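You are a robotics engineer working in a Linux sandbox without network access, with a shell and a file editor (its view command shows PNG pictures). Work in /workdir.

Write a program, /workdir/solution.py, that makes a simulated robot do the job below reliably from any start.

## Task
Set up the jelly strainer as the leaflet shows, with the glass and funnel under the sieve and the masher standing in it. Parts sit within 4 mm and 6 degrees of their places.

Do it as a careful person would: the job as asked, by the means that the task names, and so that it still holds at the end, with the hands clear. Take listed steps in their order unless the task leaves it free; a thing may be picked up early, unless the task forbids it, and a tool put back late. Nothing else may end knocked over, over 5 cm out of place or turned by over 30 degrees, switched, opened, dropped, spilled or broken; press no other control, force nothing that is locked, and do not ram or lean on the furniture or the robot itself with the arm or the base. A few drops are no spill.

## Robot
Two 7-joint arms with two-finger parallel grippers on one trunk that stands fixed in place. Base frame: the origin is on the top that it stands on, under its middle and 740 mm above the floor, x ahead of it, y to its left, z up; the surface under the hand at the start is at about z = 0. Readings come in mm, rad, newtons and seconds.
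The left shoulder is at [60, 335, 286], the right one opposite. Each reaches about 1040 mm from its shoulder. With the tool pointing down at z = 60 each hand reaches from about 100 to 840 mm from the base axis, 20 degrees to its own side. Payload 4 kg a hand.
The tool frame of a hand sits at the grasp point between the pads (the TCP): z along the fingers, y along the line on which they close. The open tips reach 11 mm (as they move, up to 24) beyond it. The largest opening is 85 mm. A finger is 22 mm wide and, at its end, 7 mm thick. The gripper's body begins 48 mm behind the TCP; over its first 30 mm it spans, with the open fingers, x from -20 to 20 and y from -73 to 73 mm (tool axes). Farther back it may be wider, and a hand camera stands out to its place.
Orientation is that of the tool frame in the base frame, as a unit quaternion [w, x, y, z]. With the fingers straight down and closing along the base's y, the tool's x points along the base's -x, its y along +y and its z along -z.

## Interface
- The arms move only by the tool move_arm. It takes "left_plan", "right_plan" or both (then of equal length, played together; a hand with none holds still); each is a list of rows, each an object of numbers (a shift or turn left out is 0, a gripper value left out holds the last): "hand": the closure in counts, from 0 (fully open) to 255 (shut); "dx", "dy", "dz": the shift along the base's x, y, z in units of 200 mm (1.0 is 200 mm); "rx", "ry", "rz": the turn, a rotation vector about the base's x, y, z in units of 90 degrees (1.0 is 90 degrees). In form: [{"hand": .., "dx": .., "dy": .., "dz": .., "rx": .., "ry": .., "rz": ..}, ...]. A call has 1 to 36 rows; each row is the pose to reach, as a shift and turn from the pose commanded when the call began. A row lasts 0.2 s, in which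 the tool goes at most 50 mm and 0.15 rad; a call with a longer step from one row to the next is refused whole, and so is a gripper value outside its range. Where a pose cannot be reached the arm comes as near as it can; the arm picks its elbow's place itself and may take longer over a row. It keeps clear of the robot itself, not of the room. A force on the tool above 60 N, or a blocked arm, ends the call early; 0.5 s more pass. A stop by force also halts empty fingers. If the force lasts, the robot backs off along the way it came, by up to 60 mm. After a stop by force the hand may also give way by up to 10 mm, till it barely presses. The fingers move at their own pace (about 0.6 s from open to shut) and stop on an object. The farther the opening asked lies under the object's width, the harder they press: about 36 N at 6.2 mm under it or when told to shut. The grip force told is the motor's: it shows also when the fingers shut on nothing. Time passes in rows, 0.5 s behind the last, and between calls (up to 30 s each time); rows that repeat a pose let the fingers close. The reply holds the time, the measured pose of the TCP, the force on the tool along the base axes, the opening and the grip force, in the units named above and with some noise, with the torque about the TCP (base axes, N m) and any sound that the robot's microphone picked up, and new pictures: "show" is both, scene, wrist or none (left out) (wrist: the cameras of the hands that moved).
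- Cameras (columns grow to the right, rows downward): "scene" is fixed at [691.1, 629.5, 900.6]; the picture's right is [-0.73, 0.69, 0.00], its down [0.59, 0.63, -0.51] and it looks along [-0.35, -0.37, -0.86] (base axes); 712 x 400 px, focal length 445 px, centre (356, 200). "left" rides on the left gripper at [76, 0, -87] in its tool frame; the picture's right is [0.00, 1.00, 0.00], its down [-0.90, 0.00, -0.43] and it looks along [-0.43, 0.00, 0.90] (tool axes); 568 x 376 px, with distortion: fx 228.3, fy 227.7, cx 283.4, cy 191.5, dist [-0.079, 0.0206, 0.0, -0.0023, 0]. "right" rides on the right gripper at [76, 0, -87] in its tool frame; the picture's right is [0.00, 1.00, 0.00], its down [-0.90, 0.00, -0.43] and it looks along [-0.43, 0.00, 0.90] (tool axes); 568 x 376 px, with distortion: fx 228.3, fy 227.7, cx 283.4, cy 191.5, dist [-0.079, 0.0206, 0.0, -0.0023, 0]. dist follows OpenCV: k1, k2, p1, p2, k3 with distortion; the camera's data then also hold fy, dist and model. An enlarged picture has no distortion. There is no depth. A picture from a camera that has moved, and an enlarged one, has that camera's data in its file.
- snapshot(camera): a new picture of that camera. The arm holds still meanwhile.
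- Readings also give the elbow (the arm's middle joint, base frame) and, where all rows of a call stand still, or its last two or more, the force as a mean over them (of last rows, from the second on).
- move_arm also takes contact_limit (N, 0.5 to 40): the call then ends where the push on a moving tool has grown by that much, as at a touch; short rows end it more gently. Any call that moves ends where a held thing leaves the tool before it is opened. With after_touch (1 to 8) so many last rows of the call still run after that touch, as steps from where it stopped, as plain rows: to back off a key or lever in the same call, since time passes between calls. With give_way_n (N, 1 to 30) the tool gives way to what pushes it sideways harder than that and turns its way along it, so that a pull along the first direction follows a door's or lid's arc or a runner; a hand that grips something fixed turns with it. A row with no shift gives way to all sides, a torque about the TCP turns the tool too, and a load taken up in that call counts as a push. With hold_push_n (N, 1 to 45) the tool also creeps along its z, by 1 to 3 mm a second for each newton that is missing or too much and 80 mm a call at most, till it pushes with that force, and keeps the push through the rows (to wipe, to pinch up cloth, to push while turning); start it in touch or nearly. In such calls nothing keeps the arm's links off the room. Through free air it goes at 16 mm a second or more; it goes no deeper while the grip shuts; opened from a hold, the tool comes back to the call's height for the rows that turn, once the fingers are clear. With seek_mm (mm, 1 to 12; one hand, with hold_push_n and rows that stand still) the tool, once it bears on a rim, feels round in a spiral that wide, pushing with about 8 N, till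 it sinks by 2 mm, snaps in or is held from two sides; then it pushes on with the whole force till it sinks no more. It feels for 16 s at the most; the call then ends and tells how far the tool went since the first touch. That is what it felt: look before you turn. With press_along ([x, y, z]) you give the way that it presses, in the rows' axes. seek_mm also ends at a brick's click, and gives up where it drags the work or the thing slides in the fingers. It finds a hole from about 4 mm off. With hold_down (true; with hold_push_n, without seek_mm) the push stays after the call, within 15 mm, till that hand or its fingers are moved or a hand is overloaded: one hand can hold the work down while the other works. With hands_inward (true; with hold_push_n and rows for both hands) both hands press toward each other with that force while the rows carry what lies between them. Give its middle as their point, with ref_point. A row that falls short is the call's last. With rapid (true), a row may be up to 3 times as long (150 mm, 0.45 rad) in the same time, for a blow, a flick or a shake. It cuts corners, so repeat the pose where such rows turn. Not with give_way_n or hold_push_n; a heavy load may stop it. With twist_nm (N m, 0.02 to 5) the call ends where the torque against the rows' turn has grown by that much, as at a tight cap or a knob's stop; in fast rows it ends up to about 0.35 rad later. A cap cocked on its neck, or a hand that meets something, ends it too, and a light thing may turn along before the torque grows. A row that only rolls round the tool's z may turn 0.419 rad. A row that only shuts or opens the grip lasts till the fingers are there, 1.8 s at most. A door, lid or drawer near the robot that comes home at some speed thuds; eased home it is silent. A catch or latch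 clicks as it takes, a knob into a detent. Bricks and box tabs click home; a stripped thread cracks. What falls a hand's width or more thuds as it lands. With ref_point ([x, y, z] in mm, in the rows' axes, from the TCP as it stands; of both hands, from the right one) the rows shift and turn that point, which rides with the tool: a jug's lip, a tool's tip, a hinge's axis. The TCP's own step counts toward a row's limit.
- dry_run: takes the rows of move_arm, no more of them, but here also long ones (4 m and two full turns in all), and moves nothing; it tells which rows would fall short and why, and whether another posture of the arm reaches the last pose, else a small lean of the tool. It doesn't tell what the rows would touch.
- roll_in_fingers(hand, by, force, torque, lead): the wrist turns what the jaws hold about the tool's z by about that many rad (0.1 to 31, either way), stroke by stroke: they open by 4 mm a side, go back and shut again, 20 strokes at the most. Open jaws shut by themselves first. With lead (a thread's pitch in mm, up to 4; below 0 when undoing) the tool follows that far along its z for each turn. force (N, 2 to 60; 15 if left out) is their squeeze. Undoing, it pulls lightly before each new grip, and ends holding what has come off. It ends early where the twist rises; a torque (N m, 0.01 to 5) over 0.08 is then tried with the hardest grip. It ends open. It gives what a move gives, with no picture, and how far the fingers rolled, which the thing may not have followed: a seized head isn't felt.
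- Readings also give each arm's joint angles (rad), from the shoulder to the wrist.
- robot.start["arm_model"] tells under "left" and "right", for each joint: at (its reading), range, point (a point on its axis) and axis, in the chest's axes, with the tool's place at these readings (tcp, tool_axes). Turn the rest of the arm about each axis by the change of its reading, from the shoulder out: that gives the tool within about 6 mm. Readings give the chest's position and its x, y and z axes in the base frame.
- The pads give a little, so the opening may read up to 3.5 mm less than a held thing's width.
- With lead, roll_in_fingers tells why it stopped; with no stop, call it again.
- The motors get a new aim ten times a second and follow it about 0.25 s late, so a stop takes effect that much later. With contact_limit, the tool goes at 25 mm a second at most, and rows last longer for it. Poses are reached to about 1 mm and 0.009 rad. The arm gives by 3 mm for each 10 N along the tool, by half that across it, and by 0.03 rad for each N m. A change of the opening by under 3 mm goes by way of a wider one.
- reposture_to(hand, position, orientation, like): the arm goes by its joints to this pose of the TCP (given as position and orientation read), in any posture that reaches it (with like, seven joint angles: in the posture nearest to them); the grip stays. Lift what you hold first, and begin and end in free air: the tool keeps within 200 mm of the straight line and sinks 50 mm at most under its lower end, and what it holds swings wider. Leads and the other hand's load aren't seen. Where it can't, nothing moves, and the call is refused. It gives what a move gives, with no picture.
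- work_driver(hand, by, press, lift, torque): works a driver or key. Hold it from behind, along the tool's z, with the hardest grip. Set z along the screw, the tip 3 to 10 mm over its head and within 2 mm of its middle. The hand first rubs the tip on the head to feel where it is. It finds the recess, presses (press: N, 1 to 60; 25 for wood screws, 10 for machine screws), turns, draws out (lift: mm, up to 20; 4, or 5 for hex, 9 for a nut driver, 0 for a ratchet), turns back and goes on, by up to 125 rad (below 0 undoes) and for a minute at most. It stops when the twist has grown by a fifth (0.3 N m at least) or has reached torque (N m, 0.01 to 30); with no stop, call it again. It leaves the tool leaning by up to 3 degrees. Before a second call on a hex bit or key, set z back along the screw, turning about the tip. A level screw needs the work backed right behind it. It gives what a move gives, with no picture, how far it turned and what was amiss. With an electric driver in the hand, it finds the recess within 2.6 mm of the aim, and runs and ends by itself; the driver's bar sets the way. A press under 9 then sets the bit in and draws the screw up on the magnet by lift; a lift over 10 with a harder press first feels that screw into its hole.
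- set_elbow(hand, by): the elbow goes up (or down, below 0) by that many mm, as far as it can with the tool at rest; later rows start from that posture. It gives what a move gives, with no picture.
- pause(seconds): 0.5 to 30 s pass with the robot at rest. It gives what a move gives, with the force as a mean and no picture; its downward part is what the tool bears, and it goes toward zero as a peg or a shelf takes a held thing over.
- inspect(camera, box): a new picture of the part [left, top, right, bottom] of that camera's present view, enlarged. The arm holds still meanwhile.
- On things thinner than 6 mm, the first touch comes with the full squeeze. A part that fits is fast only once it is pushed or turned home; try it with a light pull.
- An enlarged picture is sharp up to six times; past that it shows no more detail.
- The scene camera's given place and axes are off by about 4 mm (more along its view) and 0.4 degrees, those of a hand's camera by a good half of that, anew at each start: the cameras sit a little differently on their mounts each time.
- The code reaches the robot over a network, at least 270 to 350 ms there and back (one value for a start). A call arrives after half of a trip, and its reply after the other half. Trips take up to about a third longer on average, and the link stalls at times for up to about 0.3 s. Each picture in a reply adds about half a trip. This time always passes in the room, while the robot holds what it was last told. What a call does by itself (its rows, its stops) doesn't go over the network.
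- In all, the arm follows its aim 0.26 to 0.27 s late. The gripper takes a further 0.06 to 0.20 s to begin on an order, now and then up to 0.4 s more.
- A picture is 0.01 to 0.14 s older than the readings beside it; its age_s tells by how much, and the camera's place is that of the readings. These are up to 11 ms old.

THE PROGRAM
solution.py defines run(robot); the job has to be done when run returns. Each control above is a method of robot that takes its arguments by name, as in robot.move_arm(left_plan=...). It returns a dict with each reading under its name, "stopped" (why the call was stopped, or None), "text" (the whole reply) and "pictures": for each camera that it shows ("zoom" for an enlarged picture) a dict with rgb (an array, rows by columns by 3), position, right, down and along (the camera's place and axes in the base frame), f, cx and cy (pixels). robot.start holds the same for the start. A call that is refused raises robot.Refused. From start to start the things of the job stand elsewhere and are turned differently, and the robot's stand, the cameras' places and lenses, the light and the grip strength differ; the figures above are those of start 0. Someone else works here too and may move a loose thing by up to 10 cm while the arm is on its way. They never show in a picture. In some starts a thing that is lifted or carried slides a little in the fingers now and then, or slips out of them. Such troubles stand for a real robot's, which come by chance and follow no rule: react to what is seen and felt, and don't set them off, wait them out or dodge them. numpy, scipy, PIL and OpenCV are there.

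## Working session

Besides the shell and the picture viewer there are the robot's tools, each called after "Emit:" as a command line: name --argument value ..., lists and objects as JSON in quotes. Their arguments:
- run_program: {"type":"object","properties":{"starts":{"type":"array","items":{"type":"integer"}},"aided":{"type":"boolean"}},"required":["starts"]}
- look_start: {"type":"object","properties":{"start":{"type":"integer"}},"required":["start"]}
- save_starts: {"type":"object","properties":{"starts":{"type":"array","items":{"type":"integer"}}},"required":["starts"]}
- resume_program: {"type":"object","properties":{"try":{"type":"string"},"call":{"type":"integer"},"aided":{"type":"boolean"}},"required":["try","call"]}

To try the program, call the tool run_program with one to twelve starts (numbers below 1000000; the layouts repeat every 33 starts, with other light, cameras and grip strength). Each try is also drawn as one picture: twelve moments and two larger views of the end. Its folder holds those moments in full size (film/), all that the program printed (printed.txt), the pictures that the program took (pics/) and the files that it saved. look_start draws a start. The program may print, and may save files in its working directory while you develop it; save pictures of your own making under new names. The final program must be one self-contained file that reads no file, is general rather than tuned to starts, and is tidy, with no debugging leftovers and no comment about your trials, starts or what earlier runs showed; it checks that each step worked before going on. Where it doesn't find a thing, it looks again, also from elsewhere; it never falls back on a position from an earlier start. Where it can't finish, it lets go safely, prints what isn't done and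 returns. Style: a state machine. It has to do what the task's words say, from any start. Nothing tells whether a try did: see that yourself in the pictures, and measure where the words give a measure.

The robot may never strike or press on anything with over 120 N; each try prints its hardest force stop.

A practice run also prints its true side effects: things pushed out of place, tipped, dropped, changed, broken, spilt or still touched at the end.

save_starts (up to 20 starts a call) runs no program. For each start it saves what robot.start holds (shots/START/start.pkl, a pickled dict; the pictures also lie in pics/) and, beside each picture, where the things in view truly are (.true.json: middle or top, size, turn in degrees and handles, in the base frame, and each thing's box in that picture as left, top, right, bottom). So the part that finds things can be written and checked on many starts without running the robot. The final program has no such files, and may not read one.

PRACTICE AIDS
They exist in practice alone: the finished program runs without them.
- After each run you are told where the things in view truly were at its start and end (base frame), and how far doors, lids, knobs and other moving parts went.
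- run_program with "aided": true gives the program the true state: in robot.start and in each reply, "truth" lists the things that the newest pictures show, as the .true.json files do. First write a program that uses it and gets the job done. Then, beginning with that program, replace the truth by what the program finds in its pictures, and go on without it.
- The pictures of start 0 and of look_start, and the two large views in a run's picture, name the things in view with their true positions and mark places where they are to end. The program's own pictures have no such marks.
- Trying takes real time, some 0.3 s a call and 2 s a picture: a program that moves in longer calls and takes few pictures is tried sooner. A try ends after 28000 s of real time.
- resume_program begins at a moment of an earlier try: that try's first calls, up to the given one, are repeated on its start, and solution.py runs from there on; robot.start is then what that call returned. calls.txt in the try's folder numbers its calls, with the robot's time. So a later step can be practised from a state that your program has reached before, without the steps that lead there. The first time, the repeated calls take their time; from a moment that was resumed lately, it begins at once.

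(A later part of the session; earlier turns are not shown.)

```bash
cd /workdir && ls -la . src dev && cat dev/build.sh && cat src/a_head.py src/b_view.py
```

```text
.:
total 56
drwxr-xr-x  9 agent agent  4096 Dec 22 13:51 .
drwxr-xr-x 22 root  root   4096 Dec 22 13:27 ..
drwxr-xr-x  2 agent agent  4096 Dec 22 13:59 dev
drwxr-xr-x  2 agent agent  4096 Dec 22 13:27 pics
drwxr-xr-x 10 agent agent  4096 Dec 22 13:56 runs
drwxr-xr-x 35 agent agent  4096 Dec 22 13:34 shots
-rw-r--r--  1 agent agent 18661 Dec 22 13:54 solution.py
drwxr-xr-x  2 agent agent  4096 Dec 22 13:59 src
drwxr-xr-x  3 agent agent  4096 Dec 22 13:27 start0
drwxr-xr-x  2 agent agent  4096 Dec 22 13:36 v

dev:
total 112
drwxr-xr-x 2 agent agent  4096 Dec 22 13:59 .
drwxr-xr-x 9 agent agent  4096 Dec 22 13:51 ..
-rw-r--r-- 1 agent agent    48 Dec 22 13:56 build.sh
-rw-r--r-- 1 agent agent   176 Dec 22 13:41 cam4r.npy
-rw-r--r-- 1 agent agent   852 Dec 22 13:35 common.py
-rw-r--r-- 1 agent agent  1125 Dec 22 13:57 f1.py
-rw-r--r-- 1 agent agent  1092 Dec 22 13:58 f2.py
-rw-r--r-- 1 agent agent  1136 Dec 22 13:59 f3.py
-rw-r--r-- 1 agent agent  1797 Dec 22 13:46 ik0.py
-rw-r--r-- 1 agent agent  2728 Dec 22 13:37 lib0.py
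-rw-r--r-- 1 agent agent   688 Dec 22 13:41 m1.py
-rw-r--r-- 1 agent agent   484 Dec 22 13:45 m2.py
-rw-r--r-- 1 agent agent  2106 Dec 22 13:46 m3.py
-rw-r--r-- 1 agent agent   947 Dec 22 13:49 m4.py
-rw-r--r-- 1 agent agent  2946 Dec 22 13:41 meas.py
-rw-r--r-- 1 agent agent 37883 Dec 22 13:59 sol.py
-rw-r--r-- 1 agent agent   981 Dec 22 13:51 survey_run.py
-rw-r--r-- 1 agent agent  1396 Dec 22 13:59 tools.py
-rw-r--r-- 1 agent agent   947 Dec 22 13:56 w1.py

src:
total 52
drwxr-xr-x 2 agent agent  4096 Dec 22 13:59 .
drwxr-xr-x 9 agent agent  4096 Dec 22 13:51 ..
-rw-r--r-- 1 agent agent  2247 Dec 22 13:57 a_head.py
-rw-r--r-- 1 agent agent  3855 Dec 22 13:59 b_view.py
-rw-r--r-- 1 agent agent 15076 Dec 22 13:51 c_motion.py
-rw-r--r-- 1 agent agent  7765 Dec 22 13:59 d_shapes.py
-rw-r--r-- 1 agent agent  5001 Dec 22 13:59 e_fit.py
-rw-r--r-- 1 agent agent  3939 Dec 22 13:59 f_find.py
cd /workdir/src; cat [a-y]_*.py > ../dev/sol.py
"""Sets up the jelly strainer in the leaflet's order: glass, funnel, legs, hoop, sieve, masher.

Parts are found by colour and measured by fitting their outlines to enlarged hand-camera
pictures. Every move is tried first on a model of the arms. Lengths are in mm, angles in rad.
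A tool pose is (x, y, z, yaw, pitch, roll); all angles 0 is fingers down, camera looking ahead.
A part's pose is a 4 x 4 frame whose origin is the middle of its underside.
"""
from dataclasses import dataclass
from enum import Enum, auto
from functools import cached_property

import cv2
import numpy as np
from scipy.ndimage import grey_dilation
from scipy.spatial.transform import Rotation

UP = np.array([0.0, 0.0, 1.0])
FINGERS_DOWN = np.diag([-1.0, 1.0, -1.0])
DEG = np.pi / 180


class Setback(Exception):
    """A step did not go as it should."""


# ---------------------------------------------------------------- geometry

def unit(v):
    return v / np.maximum(np.linalg.norm(v, axis=-1, keepdims=True), 1e-9)


def wrap(angle, period=2 * np.pi):
    return (angle + period / 2) % period - period / 2


def heading(angle):
    angle = np.asarray(angle, float)
    return np.stack([np.cos(angle), np.sin(angle), np.zeros_like(angle)], -1)


def frame(origin=(0, 0, 0), axes=np.eye(3)):
    result = np.eye(4)
    result[:3, :3], result[:3, 3] = axes, origin
    return result


def upright(x, y, z=0.0, yaw=0.0):
    return frame((x, y, z), Rotation.from_rotvec(UP * yaw).as_matrix())


def place(pose, points):
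    return np.asarray(points, float) @ pose[:3, :3].T + pose[:3, 3]


def yaw_of(pose):
    return np.arctan2(pose[1, 0] - pose[0, 1], pose[0, 0] + pose[1, 1])


def lean_of(pose):
    return np.arccos(np.clip(pose[2, 2], -1, 1))


def gap(a, b):
    """The level distance between the origins of two frames."""
    return np.linalg.norm(a[:2, 3] - b[:2, 3])


def tool_axes(poses):
    return Rotation.from_euler("ZYX", poses[..., 3:]).as_matrix() @ FINGERS_DOWN


def tool_frame(pose):
    return frame(pose[:3], tool_axes(np.asarray(pose, float)))


def tool_pose(tool):
    return np.r_[tool[:3, 3], Rotation.from_matrix(tool[:3, :3] @ FINGERS_DOWN).as_euler("ZYX")]


def raised(pose, by):
    return pose + np.array([0, 0, by, 0, 0, 0.0])


# ---------------------------------------------------------------- pictures

def camera_frame(picture):
    axes = np.stack([picture["right"], picture["down"], picture["along"]], 1)
    return frame(picture["position"], Rotation.from_matrix(axes).as_matrix())


def table_grid(xs, ys):
    return np.stack(np.meshgrid(xs, ys, [0.0], indexing="ij"), -1)[:, :, 0]


def corners(xs, ys, zs):
    return np.array([(x, y, z) for x in xs for y in ys for z in zs], float)


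def gripper_hulls(opening):
    """Convex pieces, in the tool frame, that cover what a hand's camera sees of its gripper."""
    tip, half = tip_reach(opening), opening / 2
    knuckle = corners((-14, 15), (half, half + 27), (tip - 60, tip - 36))
    finger = [corners((-11.3, 11.3), (half - 0.3, half + 7.8), (tip - 38, tip + 0.5)),
              np.r_[corners((-8, 8), (half + 10,), (tip - 3,)),
                    corners((-9, 9), (half + 5, half + 17), (tip - 38,))],
              np.r_[knuckle, corners((-20, 20), (half / 4 + 4, 70), (-78, -62))]]
    palm = corners((-20, 38), (-42, 42), (-86, -70))
    return finger + [piece * (1, -1, 1) for piece in finger] + [palm]


class View:
    """A picture with the frame of its camera and, from a hand, that of the tool."""

    def __init__(self, picture, camera, tool=None, opening=None):
        self.picture, self.camera, self.tool, self.opening = picture, camera, tool, opening

    def project(self, points):
        local = (np.asarray(points, float) - self.camera[:3, 3]) @ self.camera[:3, :3]
        depth = np.maximum(local[..., 2], 1.0)
        x, y = np.clip(local[..., 0] / depth, -3, 3), np.clip(local[..., 1] / depth, -3, 3)
        lens = self.picture
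        if "dist" in lens:
            k1, k2, p1, p2, k3 = lens["dist"]
            r2 = x * x + y * y
            gain = 1 + r2 * (k1 + r2 * (k2 + r2 * k3))
            x, y = (x * gain + 2 * p1 * x * y + p2 * (r2 + 2 * x * x),
                    y * gain + 2 * p2 * x * y + p1 * (r2 + 2 * y * y))
        return np.stack([lens["cx"] + lens["f"] * x, lens["cy"] + lens.get("fy", lens["f"]) * y], -1)

    @cached_property
    def unhidden(self):
        """1 where the picture shows the room, 0 at its border and on the camera's own gripper."""
        mask = np.zeros(self.picture["rgb"].shape[:2], np.float32)
        mask[3:-3, 3:-3] = 1
        for hull in gripper_hulls(self.opening) if self.opening is not None else []:
            pixels = self.project(place(self.tool, hull)).round().astype(np.int32)
            cv2.fillConvexPoly(mask, cv2.convexHull(pixels), 0)
        return cv2.erode(mask, np.ones((5, 5), np.uint8))

    @cached_property
    def smooth(self):
        return cv2.GaussianBlur(self.picture["rgb"].astype(np.float32), (0, 0), 0.7) + 12

    @cached_property
    def colour(self):
        """Logarithmic redness, blueness and brightness: light and colour cast only shift them."""
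        red, green, blue = np.log(self.smooth).transpose(2, 0, 1)
        return np.dstack([red - green, blue - green, (red + green + blue) / 3])

    @staticmethod
    def sample(image, pixels):
        """The image's values at a two-dimensional array of pixels."""
        pixels = np.clip(pixels, -9, 9999).astype(np.float32)
        return cv2.remap(image, pixels[..., 0], pixels[..., 1], cv2.INTER_LINEAR,
                         borderMode=cv2.BORDER_REPLICATE)

    @cached_property
    def table_colour(self):
        """The commonest colour of the table top in front of the robot."""
        pixels = self.project(table_grid(np.arange(0, 560, 8), np.arange(-400, 560, 8)))
        colours = self.sample(self.colour, pixels)[self.sample(self.unhidden, pixels) > 0.5]
        likeness = np.linalg.norm(colours[::20, None, :2] - colours[::4, :2], axis=-1) < 0.04
        return np.median(colours[::4][likeness[likeness.sum(1).argmax()]], axis=0)
```

```bash
cd /workdir && cat src/c_motion.py
```

```text
# ---------------------------------------------------------------- obstacles

class Rod:
    """A capsule round a line segment."""

    def __init__(self, start, end, radius):
        self.start, self.radius = np.array(start, float), radius
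        self.span = np.array(end, float) - self.start

    def distance(self, points):
        offset = points - self.start
        share = np.clip(offset @ self.span / max(self.span @ self.span, 1e-6), 0, 1)
        return np.linalg.norm(offset - share[..., None] * self.span, axis=-1) - self.radius


class Slab:
    """A box of the given half sizes, grown sideways by a radius: also a cylinder."""

    def __init__(self, pose, height, half=(0, 0), radius=0.0):
        self.inverse, self.height, self.half, self.radius = np.linalg.inv(pose), height, half, radius

    def distance(self, points):
        local = place(self.inverse, points)
        side = np.linalg.norm(np.maximum(abs(local[..., :2]) - self.half, 0), axis=-1) - self.radius
        over = abs(local[..., 2] - self.height / 2) - self.height / 2
        return np.hypot(np.maximum(side, 0), np.maximum(over, 0))


def clearance(obstacles, centres, radii):
    """The least distance from each set of balls to the obstacles."""
    least = np.full(centres.shape[:-2], 1000.0)
    for obstacle in obstacles:
        least = np.minimum(least, (obstacle.distance(centres) - radii).min(-1))
    return least


MAST = [Slab(frame(), 80, radius=48), Slab(upright(-22, 0), 108, half=(100, 33)),
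        Rod((0, 0, 100), (-190, 0, 650), 25), Rod((-190, 0, 650), (-130, 0, 830), 75)]


# ---------------------------------------------------------------- the arms

FULL_OPENING = 85.0
UPPER_ARM, FOREARM, WRIST_TO_TCP = 420.8, 314.4, 309.5


def tip_reach(opening):
    """How far the finger tips stand beyond the TCP."""
    return np.sqrt(57.0 ** 2 - (opening / 2 - 5.3) ** 2) - 32.5


def hand_balls(opening):
    """Balls (x, y, z, radius) in the tool frame that cover fingers, camera and wrist."""
    tip, half = tip_reach(opening), opening / 2
    balls = [(0, 0, -105, 44), (0, 0, -150, 46), (0, 0, -200, 48), (0, 0, -250, 52),
             (82, 0, -99, 32), (50, 0, -125, 25)]
    for side in (-1, 1):
        balls += [(x, side * (half + 4), tip - 7, 7) for x in (-5, 5)]
        balls += [(0, side * (half + 6), tip - 24, 12), (0, side * (half + 12), tip - 45, 19),
                  (0, side * (half / 2 + 29), -62, 25), (0, side * 42, -90, 24),
                  (55, side * 22, -165, 30)]
    return np.array(balls, float)


class Chain:
    """The kinematics of one arm, for many postures at once."""

    def __init__(self, model, chest):
        self.zero, self.limits = np.array(model["at"]), np.array(model["range"])
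        self.points, self.tcp = place(chest, model["point"]), place(chest, model["tcp"])
        self.axes = unit(np.array(model["axis"]) @ chest[:3, :3].T)
        self.tool = Rotation.from_matrix(chest[:3, :3] @ np.array(model["tool_axes"]).T).as_matrix()
        self.shoulder = np.r_[self.points[0, :2], self.points[1, 2]]
        self.sense = np.sign(self.axes[0, 2])
        self.skew = np.cross(np.eye(3), self.axes[:, None])

    def forward(self, joints):
        """The TCP, the tool's axes, and each joint's point and axis."""
        turn, shift = np.tile(np.eye(3), (len(joints), 1, 1)), np.zeros((len(joints), 3))
        points, axes = [], []
        for point, axis, skew, angle in zip(self.points, self.axes, self.skew, (joints - self.zero).T):
            points.append(turn @ point + shift)
            axes.append(turn @ axis)
            angle = angle[:, None, None]
            turn = turn @ (np.eye(3) + np.sin(angle) * skew + (1 - np.cos(angle)) * (skew @ skew))
            shift = points[-1] - turn @ point
        return turn @ self.tcp + shift, turn @ self.tool, np.stack(points, 1), np.stack(axes, 1)

    def converge(self, joints, poses, rounds):
        """Least joint steps to the poses, as the robot takes them, and the slack left there."""
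        goal = tool_axes(poses)
        for _ in range(rounds):
            tcp, tool, points, axes = self.forward(joints)
            error = np.c_[(poses[:, :3] - tcp) / 1000,
                          Rotation.from_matrix(goal @ tool.transpose(0, 2, 1)).as_rotvec()]
            slope = np.concatenate([np.cross(axes, tcp[:, None] - points) / 1000, axes], -1)
            normal = slope.transpose(0, 2, 1) @ slope + 2e-5 * np.eye(6)
            step = (slope @ np.linalg.solve(normal, error[..., None]))[..., 0]
            size = abs(step).max(1)
            joints = joints + step / np.maximum(size / 0.6, 1)[:, None]
        room = np.minimum(joints - self.limits[:, 0], self.limits[:, 1] - joints)
        room[:, [0, 2, 4, 6]] = (room[:, [0, 2, 4, 6]] + 0.05) / 3
        slack = np.minimum(room.min(1), (joints[:, 3] - 0.3) / 2)
        return joints, np.where(size < 0.05, slack, -1.0)

    def bearing(self, poses):
        return np.arctan2(poses[..., 1] - self.shoulder[1], poses[..., 0] - self.shoulder[0])

    def unwound(self, poses, twist=0.0):
        """The poses with their yaw counted so that the wrist's twist is nearest to the given one."""
        poses = np.array(poses, float)
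        middle = self.bearing(poses) + np.pi + twist
        poses[..., 3] = middle + wrap(poses[..., 3] - middle)
        return poses

    def posture(self, poses):
        """Joint angles with the elbow upright, and their slack."""
        wrist = poses[:, :3] - WRIST_TO_TCP * tool_axes(poses)[:, :, 2]
        bearing, offset = self.bearing(wrist), wrist - self.shoulder
        far = np.clip(np.linalg.norm(offset, axis=1), 200, 730)
        elbow = np.arccos((far ** 2 - UPPER_ARM ** 2 - FOREARM ** 2) / (2 * UPPER_ARM * FOREARM))
        lift = np.arccos(unit(offset)[:, 2]) - np.arcsin(FOREARM * np.sin(elbow) / far)
        bend = np.pi - lift - elbow + poses[:, 4] * np.cos(poses[:, 3] - bearing)
        none = np.zeros(len(poses))
        seed = np.c_[self.sense * bearing, lift, none, elbow, none, np.maximum(bend, 0.2),
                     self.sense * wrap(poses[:, 3] - bearing - np.pi)]
        return self.converge(seed, poses, 9)

    def follow(self, joints, paths):
        """The postures along each path of poses, and each path's least slack."""
        joints, postures, slacks = np.tile(joints, (len(paths), 1)), [], []
        for poses in paths.transpose(1, 0, 2):
            joints, slack = self.converge(joints, poses, 3)
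            postures.append(joints)
            slacks.append(slack)
        return np.stack(postures, 1), np.min(slacks, 0)

    def column(self):
        foot = self.shoulder * [1, 1, 0]
        return [Rod(foot, foot + 150 * UP, 53), Rod(self.shoulder - 60 * UP, self.shoulder, 68)]

    def rods(self, joints):
        """The whole arm as an obstacle."""
        tcp, tool, points, _ = (value[0] for value in self.forward(joints[None]))
        hand = frame(tcp, tool)
        return self.column() + [
            Rod(points[1], points[3], 68), Rod(points[3], points[5], 62), Rod(points[5], tcp, 55),
            Rod(*place(hand, [(0, -45, -60), (0, 45, -60)]), 35),
            Rod(*place(hand, [(75, 0, -99), (55, 0, -165)]), 48)]

    def room(self, joints, balls, obstacles):
        """The clearance of the forearm and of balls that ride on the tool, for each posture."""
        tcp, tool, points, _ = self.forward(joints.reshape(-1, 7))
        carried = tcp[:, None] + balls[:, :3] @ tool.transpose(0, 2, 1)
        share = np.linspace(0, 1, 5)[:, None]
        forearm = points[:, None, 3] * (1 - share) + points[:, None, 5] * share
        least = np.minimum(clearance(obstacles + self.column(), carried, balls[:, 3]),
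                           clearance(obstacles, forearm, 62))
        upper, offset = unit(points[:, 3] - points[:, 1])[:, None], carried - points[:, None, 1]
        along = np.clip((offset * upper).sum(-1, keepdims=True), 0, UPPER_ARM)
        own = np.linalg.norm(offset - along * upper, axis=-1) - balls[:, 3] - 50
        return np.minimum(least, own.min(1)).reshape(joints.shape[:-1])

    def routes(self, start, goal, floor):
        """Ways up, across and down at several heights: straight, or bowed round the arm's column."""
        share = np.linspace(0, 1, 17)[1:, None]
        ends = np.array([start, goal])
        reach = np.linalg.norm(ends[:, :2] - self.shoulder[:2], axis=1)
        bearing = self.bearing(ends)
        lowest = max(start[2], goal[2], floor)
        for height in lowest + np.array([0, 40, 80, 130, 180, 240]):
            first, last = raised(start, height - start[2]), raised(goal, height - goal[2])
            for bow in (None, 0, 70):
                across = first + share * (last - first)
                if bow is not None:
                    radius = reach[0] + share * (reach[1] - reach[0]) + bow * np.sin(np.pi * share)
                    arc = heading(bearing[0] + share[:, 0] * (bearing[1] - bearing[0]))
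                    across[:, :2] = (self.shoulder + radius * arc)[:, :2]
                yield np.r_[np.linspace(start, first, 5), across, np.linspace(last, goal, 5)[1:]]

    def route(self, joints, start, goal, balls, obstacles, floor=0.0):
        """The best clear way from start to goal as (poses, postures), or None."""
        start = self.unwound(start, self.sense * joints[6])
        paths = np.array(list(self.routes(start, self.unwound(goal), floor)))
        postures, slack = self.follow(joints, paths)
        room = self.room(postures, balls, obstacles)
        needed = np.minimum(np.minimum(room[:, 0], np.maximum(room[:, -1], 5)) - 3, 15)
        cost = (np.linalg.norm(np.diff(paths[..., :3], axis=1), axis=-1).sum(1)
                + 25 * np.maximum(45 - room[:, 4:-4], 0).mean(1) + 3000 * np.maximum(0.08 - slack, 0))
        cost[(slack < 0.012) | (room.min(1) < needed)] = np.inf
        best = cost.argmin()
        return (paths[best], postures[best]) if np.isfinite(cost[best]) else None


class Arm:
    """One arm with its gripper and camera."""

    def __init__(self, robot, side):
        start = robot.start
        chest = frame(start["chest position"], np.array(start["chest axes"]).T)
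        self.robot, self.side = robot, side
        self.chain = Chain(start["arm_model"][side], chest)
        self.outward = np.sign(self.chain.shoulder[1])
        self.rest = np.r_[self.chain.shoulder[:2] + (230, 0), 400, np.pi, 0, 0]
        self.read(start)
        self.aim = self.tool
        self.lens = start["pictures"][side]
        self.told_mount = np.linalg.inv(self.tool) @ camera_frame(self.lens)
        self.mount = self.told_mount

    def read(self, reply):
        w, x, y, z = reply[f"{self.side}_orientation"]
        self.tool = frame(reply[f"{self.side}_position"], Rotation.from_quat([x, y, z, w]).as_matrix())
        self.joints = np.array(reply[f"{self.side}_joint angles"])
        self.opening = reply[f"{self.side}_gripper_width"]
        self.force = np.array(reply.get(f"{self.side}_mean force", reply[f"{self.side}_contact_force"]))

    @property
    def pose(self):
        return tool_pose(self.tool)

    def play(self, tools, opening=None, **options):
        """Runs through tool frames, one to a row. Returns why it ended early, or None."""
        for first in range(0, len(tools), 36):
            rows = []
            for tool in tools[first:first + 36]:
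                shift = (tool[:3, 3] - self.aim[:3, 3]) / 200
                turn = Rotation.from_matrix(tool[:3, :3] @ self.aim[:3, :3].T).as_rotvec() / (np.pi / 2)
                rows.append(dict(zip(("dx", "dy", "dz", "rx", "ry", "rz"), np.r_[shift, turn].tolist())))
            if opening is not None:
                rows[0]["hand"] = int(np.clip(round(255 * (1 - opening / FULL_OPENING)), 0, 255))
            reply = self.robot.move_arm(**{f"{self.side}_plan": rows}, **options)
            self.read(reply)
            trouble = reply["stopped"] or ("out of reach" if "out of reach" in reply["text"] else None)
            self.aim = self.tool if trouble else tool
            if trouble:
                return trouble
        return None

    def glide(self, poses, pace=45.0, **options):
        """Moves smoothly through the poses at up to pace mm a row."""
        poses = np.vstack([tool_pose(self.aim), poses])
        poses[:, 3] = np.unwrap(poses[:, 3])
        steps = np.diff(poses, axis=0)
        rows = np.maximum(np.linalg.norm(steps[:, :3], axis=1) / pace, abs(steps[:, 3:]).sum(1) / 0.14)
        marks = np.r_[0, np.cumsum(rows + 1e-9)]
        speeds = np.r_[0.5, np.ones(int(marks[-1])), 0.5]
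        moments = np.cumsum(speeds) * marks[-1] / speeds.sum()
        samples = np.stack([np.interp(moments, marks, column) for column in poses.T], 1)
        return self.play([tool_frame(pose) for pose in samples], **options)

    def shift(self, change, **options):
        """Changes the commanded pose by so much."""
        return self.glide([tool_pose(self.aim) + np.r_[change, np.zeros(6 - len(change))]], **options)

    def settle(self, pose, within=0.5):
        """Corrects the commanded pose until the measured one is the wanted one."""
        for _ in range(4):
            error = pose - self.pose
            error[3:] = wrap(error[3:])
            if np.linalg.norm(error * [1, 1, 0.5, 40, 40, 40]) < within:
                break
            trouble = self.shift(error, pace=15)
            if trouble:
                raise Setback(trouble)

    def set_opening(self, opening):
        return self.play([self.aim] * 2, opening)

    def straighten(self):
        """Brings the elbow upright again, with the tool where it is."""
        joints, slack = self.chain.posture(self.pose[None])
        if slack[0] > 0 and abs(joints[0] - self.joints).max() > 0.5:
            x, y, z, w = Rotation.from_matrix(self.tool[:3, :3]).as_quat().tolist()
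            try:
                self.read(self.robot.reposture_to(hand=self.side, position=self.tool[:3, 3].tolist(),
                                                  orientation=[w, x, y, z], like=joints[0].tolist()))
            except self.robot.Refused:
                return
            self.aim = self.tool

    def view(self, picture):
        tool = camera_frame(picture) @ np.linalg.inv(self.told_mount)
        return View(picture, tool @ self.mount, tool, self.opening)

    def look(self, points=None):
        """A new picture: the whole view, or enlarged on the given points."""
        if points is None:
            return self.view(self.robot.snapshot(camera=self.side)["pictures"][self.side])
        size = np.array(self.lens["rgb"].shape[1::-1])
        pixels = View(self.lens, self.tool @ self.mount).project(points)
        low, high = np.clip(pixels.min(0), 0, size - 60), np.clip(pixels.max(0), 60, size)
        half = np.maximum(high - low, 60) / 2
        middle = np.clip((low + high) / 2, half, size - half)
        box = [int(edge) for edge in np.r_[middle - half, middle + half]]
        return self.view(self.robot.inspect(camera=self.side, box=box)["pictures"]["zoom"])
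```

```bash
cd /workdir && cat src/d_shapes.py src/e_fit.py src/f_find.py
```

```text
# ---------------------------------------------------------------- shapes

class Lathe:
    """A round solid. Its profile of (radius, height) runs outward, up and back inward."""

    def __init__(self, profile, at=(0, 0, 0)):
        self.at = np.array(at, float)
        self.r, self.z = np.array(profile, float).T
        self.dr, self.dz = np.diff(self.r), np.diff(self.z)
        self.dz[self.dz == 0] = 1e-3

    def outline(self, eye, spacing):
        """Points on the contours and sharp rims that face the eye, with their directions."""
        eye = eye - self.at
        far, bearing = np.hypot(*eye[:2]) + 1e-6, np.arctan2(eye[1], eye[0])
        limit = self.r[:-1] * self.dz + self.dr * (eye[2] - self.z[:-1])
        sharp = abs(wrap(np.diff(np.arctan2(self.dz, self.dr)))) > 42 * DEG
        points, directions = [np.zeros((0, 3))], [np.zeros((0, 3))]
        for i in range(1, len(self.dr)):
            count = int(np.clip(2 * np.pi * self.r[i] / spacing, 12, 72))
            angles = np.linspace(0, 2 * np.pi, count, endpoint=False)
            lower, upper = (self.dz[j] * far * np.cos(angles) > limit[j] for j in (i - 1, i))
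            angles = bearing + angles[lower | upper if sharp[i - 1] else lower != upper]
            points.append(self.r[i] * heading(angles) + self.z[i] * UP)
            directions.append(heading(angles + np.pi / 2))
        for i in np.flatnonzero(abs(limit) < abs(self.dz) * far):
            for angle in bearing + np.array([-1, 1]) * np.arccos(limit[i] / (self.dz[i] * far)):
                start = self.r[i] * heading(angle) + self.z[i] * UP
                line = along_line(start, self.dr[i] * heading(angle) + self.dz[i] * UP, eye, spacing)
                points.append(line[0])
                directions.append(line[1])
        return np.concatenate(points) + self.at, np.concatenate(directions)

    def hides(self, points, eye):
        start, ray = (points - self.at)[..., None], unit(eye - points)[..., None]
        level, climb = self.r[:-1] * self.dz + self.dr * (start[:, 2] - self.z[:-1]), self.dr * ray[:, 2]
        a = self.dz ** 2 * (ray[:, :2] ** 2).sum(1) - climb ** 2 + 1e-12
        b = self.dz ** 2 * (ray[:, :2] * start[:, :2]).sum(1) - climb * level
        c = self.dz ** 2 * (start[:, :2] ** 2).sum(1) - level ** 2
        root = np.sqrt(np.maximum(b * b - a * c, 0))
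        distance = np.array([root - b, -root - b]) / a
        share = (start[:, 2] + distance * ray[:, 2] - self.z[:-1]) / self.dz
        crossed = (root > 1e-3 * self.dz ** 2) & (distance > 1) & (share > 0) & (share < 1)
        return crossed.any((0, 2))


class Brick:
    """A box between two corners."""

    def __init__(self, low, high):
        self.bounds = np.sort(np.array([low, high], float), axis=0)

    def outline(self, eye, spacing):
        facing, lines = np.array([eye < self.bounds[0], eye > self.bounds[1]]), []
        for along, a, b in ((0, 1, 2), (1, 2, 0), (2, 0, 1)):
            for i, j in ((0, 0), (0, 1), (1, 0), (1, 1)):
                if facing[i, a] or facing[j, b]:
                    start = self.bounds[0].copy()
                    start[[a, b]] = self.bounds[i, a], self.bounds[j, b]
                    span = np.eye(3)[along] * (self.bounds[1] - self.bounds[0])
                    lines.append(along_line(start, span, eye, spacing))
        return tuple(np.concatenate(column) for column in zip(*lines))

    def hides(self, points, eye):
        distances = (self.bounds[:, None] - points) / (unit(eye - points) + 1e-12)
        return np.maximum(distances.min(0).max(1), 0) + 1 < distances.max(0).min(1)


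class Wires:
    """Straight edges, each given by its two ends."""

    def __init__(self, ends):
        self.ends = np.array(ends, float)

    def outline(self, eye, spacing):
        lines = [along_line(start, end - start, eye, spacing / 2) for start, end in self.ends]
        return tuple(np.concatenate(column) for column in zip(*lines))

    def hides(self, points, eye):
        return np.zeros(len(points), bool)


def along_line(start, span, eye, spacing):
    count = int(np.clip(np.linalg.norm(np.cross(span, unit(eye - start - span / 2))) / spacing + 0.5, 0, 30))
    return start + (np.arange(count)[:, None] + 0.5) / max(count, 1) * span, np.tile(unit(span), (count, 1))


def ring(radius, height, count=12):
    return radius * heading(np.arange(count) * 2 * np.pi / count) + height * UP


@dataclass(frozen=True, eq=False)
class Kind:
    """What one kind of thing looks like."""
    name: str
    pieces: list        # its solids
    radius: float
    height: float
    tint: str           # its colour, as a key of TINTS
    body: np.ndarray    # points that show that colour
    around: np.ndarray  # points that do not
    period: float = 0   # the turn after which it looks the same; 0 if it is round

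    def hull(self, margin=0.0):
        return np.r_[ring(self.radius + margin, 0), ring(self.radius + margin, self.height)]


TRIPOD = ring(70, 0, 3)
BLOCK_HOLES = np.array([(-50, 0, 8), (0, 0, 8), (50, 0, 8)], float)
FOOT_PLATE, SOCKET_TOP, LEG_SHOULDER = 10.0, 47.0, 177.0
FUNNEL_LEDGE, SIEVE_FLANGE, SIEVE_FLOOR = 12.0, 69.0, 3.5

FOOT = Kind(
    "foot",
    [Lathe([(0, 0), (86, 0), (86, FOOT_PLATE), (0, FOOT_PLATE)])]
    + [Lathe([(11.6, 10), (11.6, SOCKET_TOP), (6.1, SOCKET_TOP), (6.1, 10)], at) for at in TRIPOD],
    86, 47, "blue", np.r_[ring(20, 10, 6), ring(50, 10), ring(76, 10)], ring(105, 0), 120 * DEG)
HOOP = Kind(
    "hoop",
    [Lathe([(48, 0), (52.5, 0), (56.1, 16), (49.2, 16), (45.5, 0), (48, 0)])]
    + [Lathe([(11, 0), (11, 10), (4.6, 10), (4.6, 0)], at) for at in TRIPOD],
    81, 16, "blue", ring(52.5, 15, 24), np.r_[ring(25, 0), ring(95, 0, 6)], 120 * DEG)
FUNNEL = Kind(
    "funnel",
    [Lathe([(18, 0), (21, 0), (21, 12), (27, 12), (40, 35), (40, 46), (37, 46), (37, 36), (25, 14),
            (17.9, 12.7), (18, 0)])],
    40, 46, "red", np.r_[ring(33, 46), ring(22, 46, 6)], ring(70, 25))
GLASS = Kind(
    "glass",
    [Lathe([(0, 0), (26, 0), (28, 3), (28, 65), (26, 71), (26, 78), (23, 78), (23, 70), (25, 64), (25, 4)])],
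    28, 78, "white", np.r_[ring(19, 15, 6), ring(20, 42, 6), ring(21, 72, 8)], ring(62, 39))
SIEVE = Kind(
    "sieve",
    [Lathe([(0, 0), (25, 0), (44, 52), (48, 69), (55, 69), (55, 72), (48, 72), (48, 84), (45, 84), (45, 69),
            (41.5, 52), (22.3, 3.5), (0, 3.5)])],
    55, 84, "grey", np.r_[ring(39, 84), ring(20, 84, 6)], ring(85, 50))
MASHER = Kind(
    "masher",
    [Lathe([(0, 0), (21, 0), (24, 18), (21.5, 39), (11, 58), (11, 99), (15, 107), (15, 116), (9, 122),
            (0, 122)])],
    24, 122, "beech", np.r_[ring(16, 22, 8), ring(5, 60, 3), ring(5, 85, 3), ring(8, 110, 3)], ring(50, 10))
LEG = Kind(
    "leg",
    [Lathe([(0, 0), (4.6, 0), (5.9, 1.5), (5.9, LEG_SHOULDER), (3.8, LEG_SHOULDER), (3.8, 190), (1.5, 197),
            (0, 197)])],
    6, 197, "white", np.linspace((0, 0, 5), (0, 0, 175), 18), ring(20, 90))
BLOCK = Kind(
    "leg block", [Brick((-80, -35, 0), (80, 35, 38))],
    88, 38, "brown", corners((-70, -35, 0, 35, 70), (-25, 0, 25), (38,)),
    np.r_[corners((-60, 0, 60), (-62, 62), (19,)), corners((-105, 105), (-15, 15), (19,))], np.pi)
SHEET = np.array([(-210, -95, 3), (210, -95, 3), (210, 52, 264), (-210, 52, 264)], float)
LEAFLET = Kind(
    "leaflet", [Wires(np.stack([SHEET, np.roll(SHEET, 1, axis=0)], 1))],
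    230, 265, "paper", np.linspace(np.linspace((-190, -86, 20), (190, -86, 20), 7),
                                   np.linspace((-190, 38, 240), (190, 38, 240), 7), 4).reshape(-1, 3),
    np.r_[corners((-180, -90, 0, 90, 180), (-120,), (0,)), corners((-240, 240), (-100, -60), (0,))], 2 * np.pi)
QUINCE = Kind("quince", [], 48, 92, "yellow", np.r_[ring(24, 42), ring(8, 60, 3)], ring(75, 42))


# ---------------------------------------------------------------- fitting shapes to pictures

EDGE_CHANNELS = np.array([[1.5, -1.5, 0], [0, -1.5, 1.5], [1 / 3, 1 / 3, 1 / 3]], np.float32)
SCATTER = np.r_[np.zeros((1, 6)), np.random.default_rng(0).uniform(-1.8, 1.8, (1500, 6))]


def nudged(pose, pivot, change):
    """The pose shifted along and turned about the axes of the pivot frame."""
    move = frame(change[:3], Rotation.from_rotvec(change[3:]).as_matrix())
    return pivot @ move @ np.linalg.inv(pivot) @ pose


def visible_outline(view, pieces, pose, others, step=4.0):
    """The outline's points in sight, about step pixels apart, and their directions."""
    eye = view.camera[:3, 3]
    local_eye = place(np.linalg.inv(pose), eye)
    spacing = step * np.linalg.norm(local_eye) / view.picture["f"]
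    points, directions = (np.concatenate(column) for column in
                          zip(*(piece.outline(local_eye, spacing) for piece in pieces)))
    points, directions = place(pose, points), directions @ pose[:3, :3].T
    seen = view.sample(view.unhidden, view.project(points)[None])[0] > 0.5
    for solids, where in [(pieces, pose)] + list(others):
        inverse = np.linalg.inv(where)
        for solid in solids:
            seen &= ~solid.hides(place(inverse, points), place(inverse, eye))
    return points[seen], directions[seen]


def edges_across(view, points, directions, pivot, reach):
    """For each outline point: how it moves across itself with the pose, and the edges on that line."""
    pixels = view.project(points)
    normals = unit(view.project(points + 0.1 * directions) - pixels)[:, ::-1] * (1, -1)
    axes = pivot[:3, :3].T
    motions = np.concatenate([np.broadcast_to(axes[:, None], (3,) + points.shape),
                              np.cross(axes[:, None], points - pivot[:3, 3])])
    slopes = ((view.project(points + 1e-3 * motions) - pixels) * normals).sum(-1).T / 1e-3
    line = pixels[:, None] + np.arange(-reach - 2, reach + 3)[:, None] * normals[:, None]
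    colours = view.sample(view.smooth, line) @ EDGE_CHANNELS.T
    contrast = np.linalg.norm(colours[:, 2:] - colours[:, :-2], axis=-1)
    before, here, after = contrast[:, :-2], contrast[:, 1:-1], contrast[:, 2:]
    peak = (here > before) & (here >= after) & (view.sample(view.unhidden, line)[:, 2:-2] > 0.5)
    nearby = cv2.dilate(here, np.ones((1, 9), np.uint8))
    faint = 0.06 * colours[:, 2:-2, 2] + 1
    strength = peak * here ** 2 / (here ** 2 + faint ** 2) * np.sqrt(here / (nearby + 1e-9))
    offsets = np.arange(-reach, reach + 1) + peak * 0.5 * (after - before) / (2 * here - before - after + 1e-9)
    return slopes, strength, offsets


@dataclass
class Fit:
    pose: np.ndarray
    match: float = 0.0  # the share of the outline in sight that lies on edges
    points: int = 0


def fit_outline(views, pieces, guess, spread, pivot=None, others=()):
    """The pose near the guess at which the outline lies best on the pictures' edges.

    The spread tells how far off the guess may be, along and about the axes of the pivot.
    """
    pivot, spread = guess if pivot is None else pivot, np.array(spread, float)
    change = np.zeros(6)

    def measure(reach):
        pose, found = nudged(guess, pivot, change * spread), []
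        moved_pivot = pivot @ frame((change * spread)[:3])
        for view in views:
            points, directions = visible_outline(view, pieces, pose, others)
            if len(points) >= 8:
                found.append(edges_across(view, points, directions, moved_pivot, reach))
        if not found:
            raise Setback("nothing of it is in sight")
        slopes, strength, offsets = (np.concatenate(column) for column in zip(*found))
        return slopes * spread, strength, offsets

    try:
        for scale in (1, 0.4, 0.15):
            reach = 60
            slopes, strength, _ = measure(reach)
            shifts = scale * SCATTER @ slopes.T
            blur = max(0.8, shifts.std() * (0.08 if np.count_nonzero(spread) < 4 else 0.16))
            field = grey_dilation(np.log(strength + 1e-4), mode="nearest",
                                  structure=-0.5 * (np.arange(-8, 9)[None] / blur) ** 2)
            columns = np.clip(shifts.round().astype(int) + reach, 0, 2 * reach)
            trials = change + scale * SCATTER
            scores = np.exp(field)[np.arange(len(slopes)), columns].mean(1) - 0.006 * (trials ** 2).sum(1)
            change = trials[scores.argmax()]
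        for width in (2.0, 1.4, 1.0, 1.0):
            slopes, strength, offsets = measure(6)
            weights = strength * np.exp(-0.5 * (offsets / width) ** 2)
            best = np.arange(len(slopes)), weights.argmax(1)
            weighted = slopes.T * weights[best] / 4
            change = change + np.linalg.solve(weighted @ slopes + np.eye(6), weighted @ offsets[best] - change)
    except Setback:
        return Fit(guess)
    return Fit(nudged(guess, pivot, change * spread), float(weights[best].mean()), len(slopes))


# ---------------------------------------------------------------- finding things on the table

# Lower and upper bounds of redness, blueness and brightness, counted from the table's own.
TINTS = {
    "blue": ((-9, 0.33, -9), (-0.24, 9, 9)),
    "red": ((0.45, -9, -9), (9, 9, 9)),
    "white": ((-0.3, 0.07, -0.2), (-0.06, 0.33, 9)),
    "grey": ((-0.27, 0.16, -1.5), (-0.08, 0.4, 0.2)),
    "beech": ((0.03, -0.26, -9), (0.28, -0.025, 9)),
    "brown": ((0.055, -0.12, -9), (0.3, 0.12, -0.1)),
    "paper": ((-0.17, 0.0, -9), (-0.035, 0.22, 0.1)),
    "yellow": ((-0.2, -9, -9), (0.15, -0.27, 9)),
}
CELL = 5.0
TABLE = table_grid(np.arange(-220, 900, CELL), np.arange(-900, 900, CELL))


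def tinted(colours, tint):
    low, high = np.array(TINTS[tint], np.float32)
    inside = np.minimum(colours - low, high - colours) / np.array([0.04, 0.04, 0.2], np.float32)
    return np.clip(inside + 0.5, 0, 1).prod(-1)


class Survey:
    """What a set of wide views tells about where things stand."""

    def __init__(self, views):
        self.views, self.layers = views, {}

    def layer(self, tint, height):
        """For each place at this height: the share of the views that show the tint there."""
        if (tint, height) not in self.layers:
            votes, voters = 0.0, 0.2
            for view in self.views:
                pixels = view.project(TABLE + height * UP)
                seen = view.sample(view.unhidden, pixels)
                votes = votes + seen * view.sample(tinted(view.colour - view.table_colour, tint), pixels)
                voters = voters + seen
            self.layers[tint, height] = votes / voters
        return self.layers[tint, height]

    def share(self, tint, points):
        return np.mean([np.roll(self.layer(tint, 20 * round(z / 20)), (-round(x / CELL), -round(y / CELL)), (0, 1))
                        for x, y, z in points], axis=0)

    def candidates(self, kind, taken, count):
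        """The places, outside the taken ones, where the colours look most like this kind."""
        yaws = np.arange(0, kind.period, 7.5 * DEG) if kind.period >= np.pi else [0.0]
        turned = [upright(0, 0, 0, yaw) for yaw in yaws]
        scores = np.array([self.share(kind.tint, place(turn, kind.body))
                           - self.share(kind.tint, place(turn, kind.around)) for turn in turned])
        best = scores.max(0)
        best[clearance(taken, TABLE[:, :, None] + 5 * UP, 0) < min(kind.radius, 30) - 10] = 0
        for _ in range(count):
            cell = np.unravel_index(best.argmax(), best.shape)
            if best[cell] < 0.15:
                break
            yield upright(*TABLE[cell], yaws[scores[:, cell[0], cell[1]].argmax()]), best[cell]
            best[np.linalg.norm(TABLE - TABLE[cell], axis=-1) < 60] = 0

    def confirm(self, kind, guess):
        """The mean of the outline's fits in the views that show the place best."""
        def merit(view):
            seen = view.sample(view.unhidden, view.project(place(guess, kind.body))[None]).mean()
            return seen ** 2 / np.linalg.norm(view.camera[:3, 3] - guess[:3, 3])

        spread = (6 + kind.radius / 25,) * 2 + (0, 0, 0, 0.1 if kind.period >= np.pi else kind.period / 3.4)
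        fits = [fit_outline([view], kind.pieces, guess, spread) for view in sorted(self.views, key=merit)[-3:]]
        fits = sorted((fit for fit in fits if fit.points), key=lambda fit: fit.match * np.sqrt(fit.points))
        if not fits:
            return Fit(guess)
        match = np.average([fit.match for fit in fits], weights=[fit.points for fit in fits])
        return Fit(fits[-1].pose, match, fits[-1].points)

    def find(self, kind, taken):
        """The likely poses of this kind, the likeliest first."""
        rated = [(colour, self.confirm(kind, guess)) for guess, colour in self.candidates(kind, taken, 4)]
        rated.sort(key=lambda pair: -pair[0] * pair[1].match ** 2)
        return rated
```

```bash
cd /workdir && cat dev/common.py dev/tools.py dev/survey_run.py dev/f3.py
```

```text
import json,pickle,numpy as np,cv2
from PIL import Image
def start(s): return pickle.load(open(f'/workdir/shots/{s}/start.pkl','rb'))
def truth(s):
    out=[]
    for c in ('scene','left','right'):
        for t in json.load(open(f'/workdir/shots/{s}/pics/000_{c}.true.json'))['things']:
            if not any(o['name']==t['name'] and o['centre']==t['centre'] for o in out): out.append(t)
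    return out
def sheet(ims,cols,path,scale=1):
    ims=[cv2.resize(np.asarray(i)[...,:3],None,fx=scale,fy=scale,interpolation=cv2.INTER_AREA if scale<1 else cv2.INTER_CUBIC) for i in ims]
    h=max(i.shape[0] for i in ims);w=max(i.shape[1] for i in ims)
    rows=(len(ims)+cols-1)//cols
    S=np.zeros((rows*h,cols*w,3),np.uint8)
    for k,i in enumerate(ims): S[k//cols*h:k//cols*h+i.shape[0],k%cols*w:k%cols*w+i.shape[1]]=i
    Image.fromarray(S).save(path)
from common import *
from sol import *
import glob,time
np.set_printoptions(precision=2,suppress=True,linewidth=170)
def pic(run,n,kind='zoom'):
    d=glob.glob(f'/workdir/runs/{run:03d}_*')[0] if isinstance(run,int) else run
    p=json.load(open(f'{d}/pics/{n:03d}_{kind}.json'))
    p['rgb']=np.array(Image.open(f'{d}/pics/{n:03d}_{kind}.png'))[...,:3]
    return p
def toolof(d,h):
    w,x,y,z=d[h+'_orientation'];return frame(d[h+'_position'],Rotation.from_quat([x,y,z,w]).as_matrix())
def startviews(s):
    d=start(s);return [View(d['pictures'][h],camera_frame(d['pictures'][h]),toolof(d,h),85) for h in('left','right')]
NAMES={'strainer foot':FOOT,'sieve hoop':HOOP,'jam funnel':FUNNEL,'jelly glass':GLASS,'cone sieve':SIEVE,'wooden masher':MASHER,'leg block':BLOCK,'strainer leg':LEG,'windfall quince':QUINCE,'leaflet':LEAFLET}
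def truepose(t):
    k=NAMES.get(t['name']);c=np.array(t['centre']);y=t['yaw']*DEG
    if k is HOOP: c=c-12.3*heading(y+np.pi/2)
    if k in(HOOP,FOOT): y+=np.pi/2
    return upright(c[0],c[1],max(0,t['foot_top_z'][0]),y)
def overlay(v,items,sc=1,im=None):
    im=cv2.resize(v.picture['rgb'],None,fx=sc,fy=sc,interpolation=cv2.INTER_CUBIC) if im is None else im
    for pieces,pose,col in items:
        for u in v.project(visible_outline(v,pieces,pose,())[0]): cv2.circle(im,tuple(int(round((a+.5)*sc-.5)) for a in u),1 if sc>1.2 else 0,col,-1)
    return im
import pickle
def run(robot):
    np.set_printoptions(precision=2,suppress=True,linewidth=150)
    arms=sorted([Arm(robot,s) for s in('left','right')],key=lambda a:a.pose[1]*a.outward)
    out=[]
    for arm,other in (arms,arms[::-1]):
        s=arm.outward
        for k,g in enumerate(([450,s*220,400,np.pi,25*DEG,0],[230,s*130,380,np.pi,0,0],arm.rest)):
            r=arm.chain.route(arm.joints,arm.pose,np.array(g),hand_balls(85),MAST+other.chain.rods(other.joints))
            if r is None: print('no route',arm.side,k);continue
            t=arm.glide(r[0]);print(arm.side[0],k,t,arm.joints,abs(arm.joints-r[1][-1]).max().round(2))
            v=arm.look();out.append(('wide',arm.side,v.picture,arm.tool,arm.opening))
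            if k:
                v=arm.look(place(arm.tool,[(11,-56,14),(11,56,14),(-11,50,-15),(-11,-50,-15)]));out.append(('fingers',arm.side,v.picture,arm.tool,arm.opening))
    pickle.dump(out,open('views.pkl','wb'))
    import os
    print('.'*1500)
from tools import *
import sys
def test(s,V):
    S=Survey(V);T={NAMES[t['name']]:truepose(t) for t in truth(s) if t['name'] in NAMES}
    taken=MAST[:1]+[Rod((60,y,0),(60,y,99),50) for y in(330,-330)];o=[]
    for k in(FOOT,HOOP,FUNNEL,BLOCK,SIEVE,GLASS,MASHER,LEAFLET):
        if k not in T: continue
        vis=max(v.sample(v.unhidden,v.project(place(T[k],k.body))[None]).mean() for v in V)
        if vis>.8:
            r=S.find(k,taken)
            o.append(f"{k.name[-4:]} "+('none' if not r else f"{'!!!' if gap(r[0][1].pose,T[k])>15 else ''}{gap(r[0][1].pose,T[k]):.0f}"+(f"/{abs(wrap(yaw_of(r[0][1].pose)-yaw_of(T[k]),k.period))/DEG:.0f}" if k.period else '')+' '+','.join(f"{c*100:.0f}:{f.match*100:.0f}" for c,f in r[:2])))
        if k is not LEAFLET: taken.append(Slab(T[k],k.height,radius=k.radius) if k is not BLOCK else Slab(T[k],38,(80,35)))
    print(s,'|'.join(o))
for s in (0,2,3):
    t=time.time();test(s,startviews(s)+[View(p,camera_frame(p),tool,op) for k,h,p,tool,op in pickle.load(open(f'../runs/007_start{s}/views.pkl','rb')) if k=='wide']);print(time.time()-t)
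for s in range(4,16): test(s,startviews(s))
```

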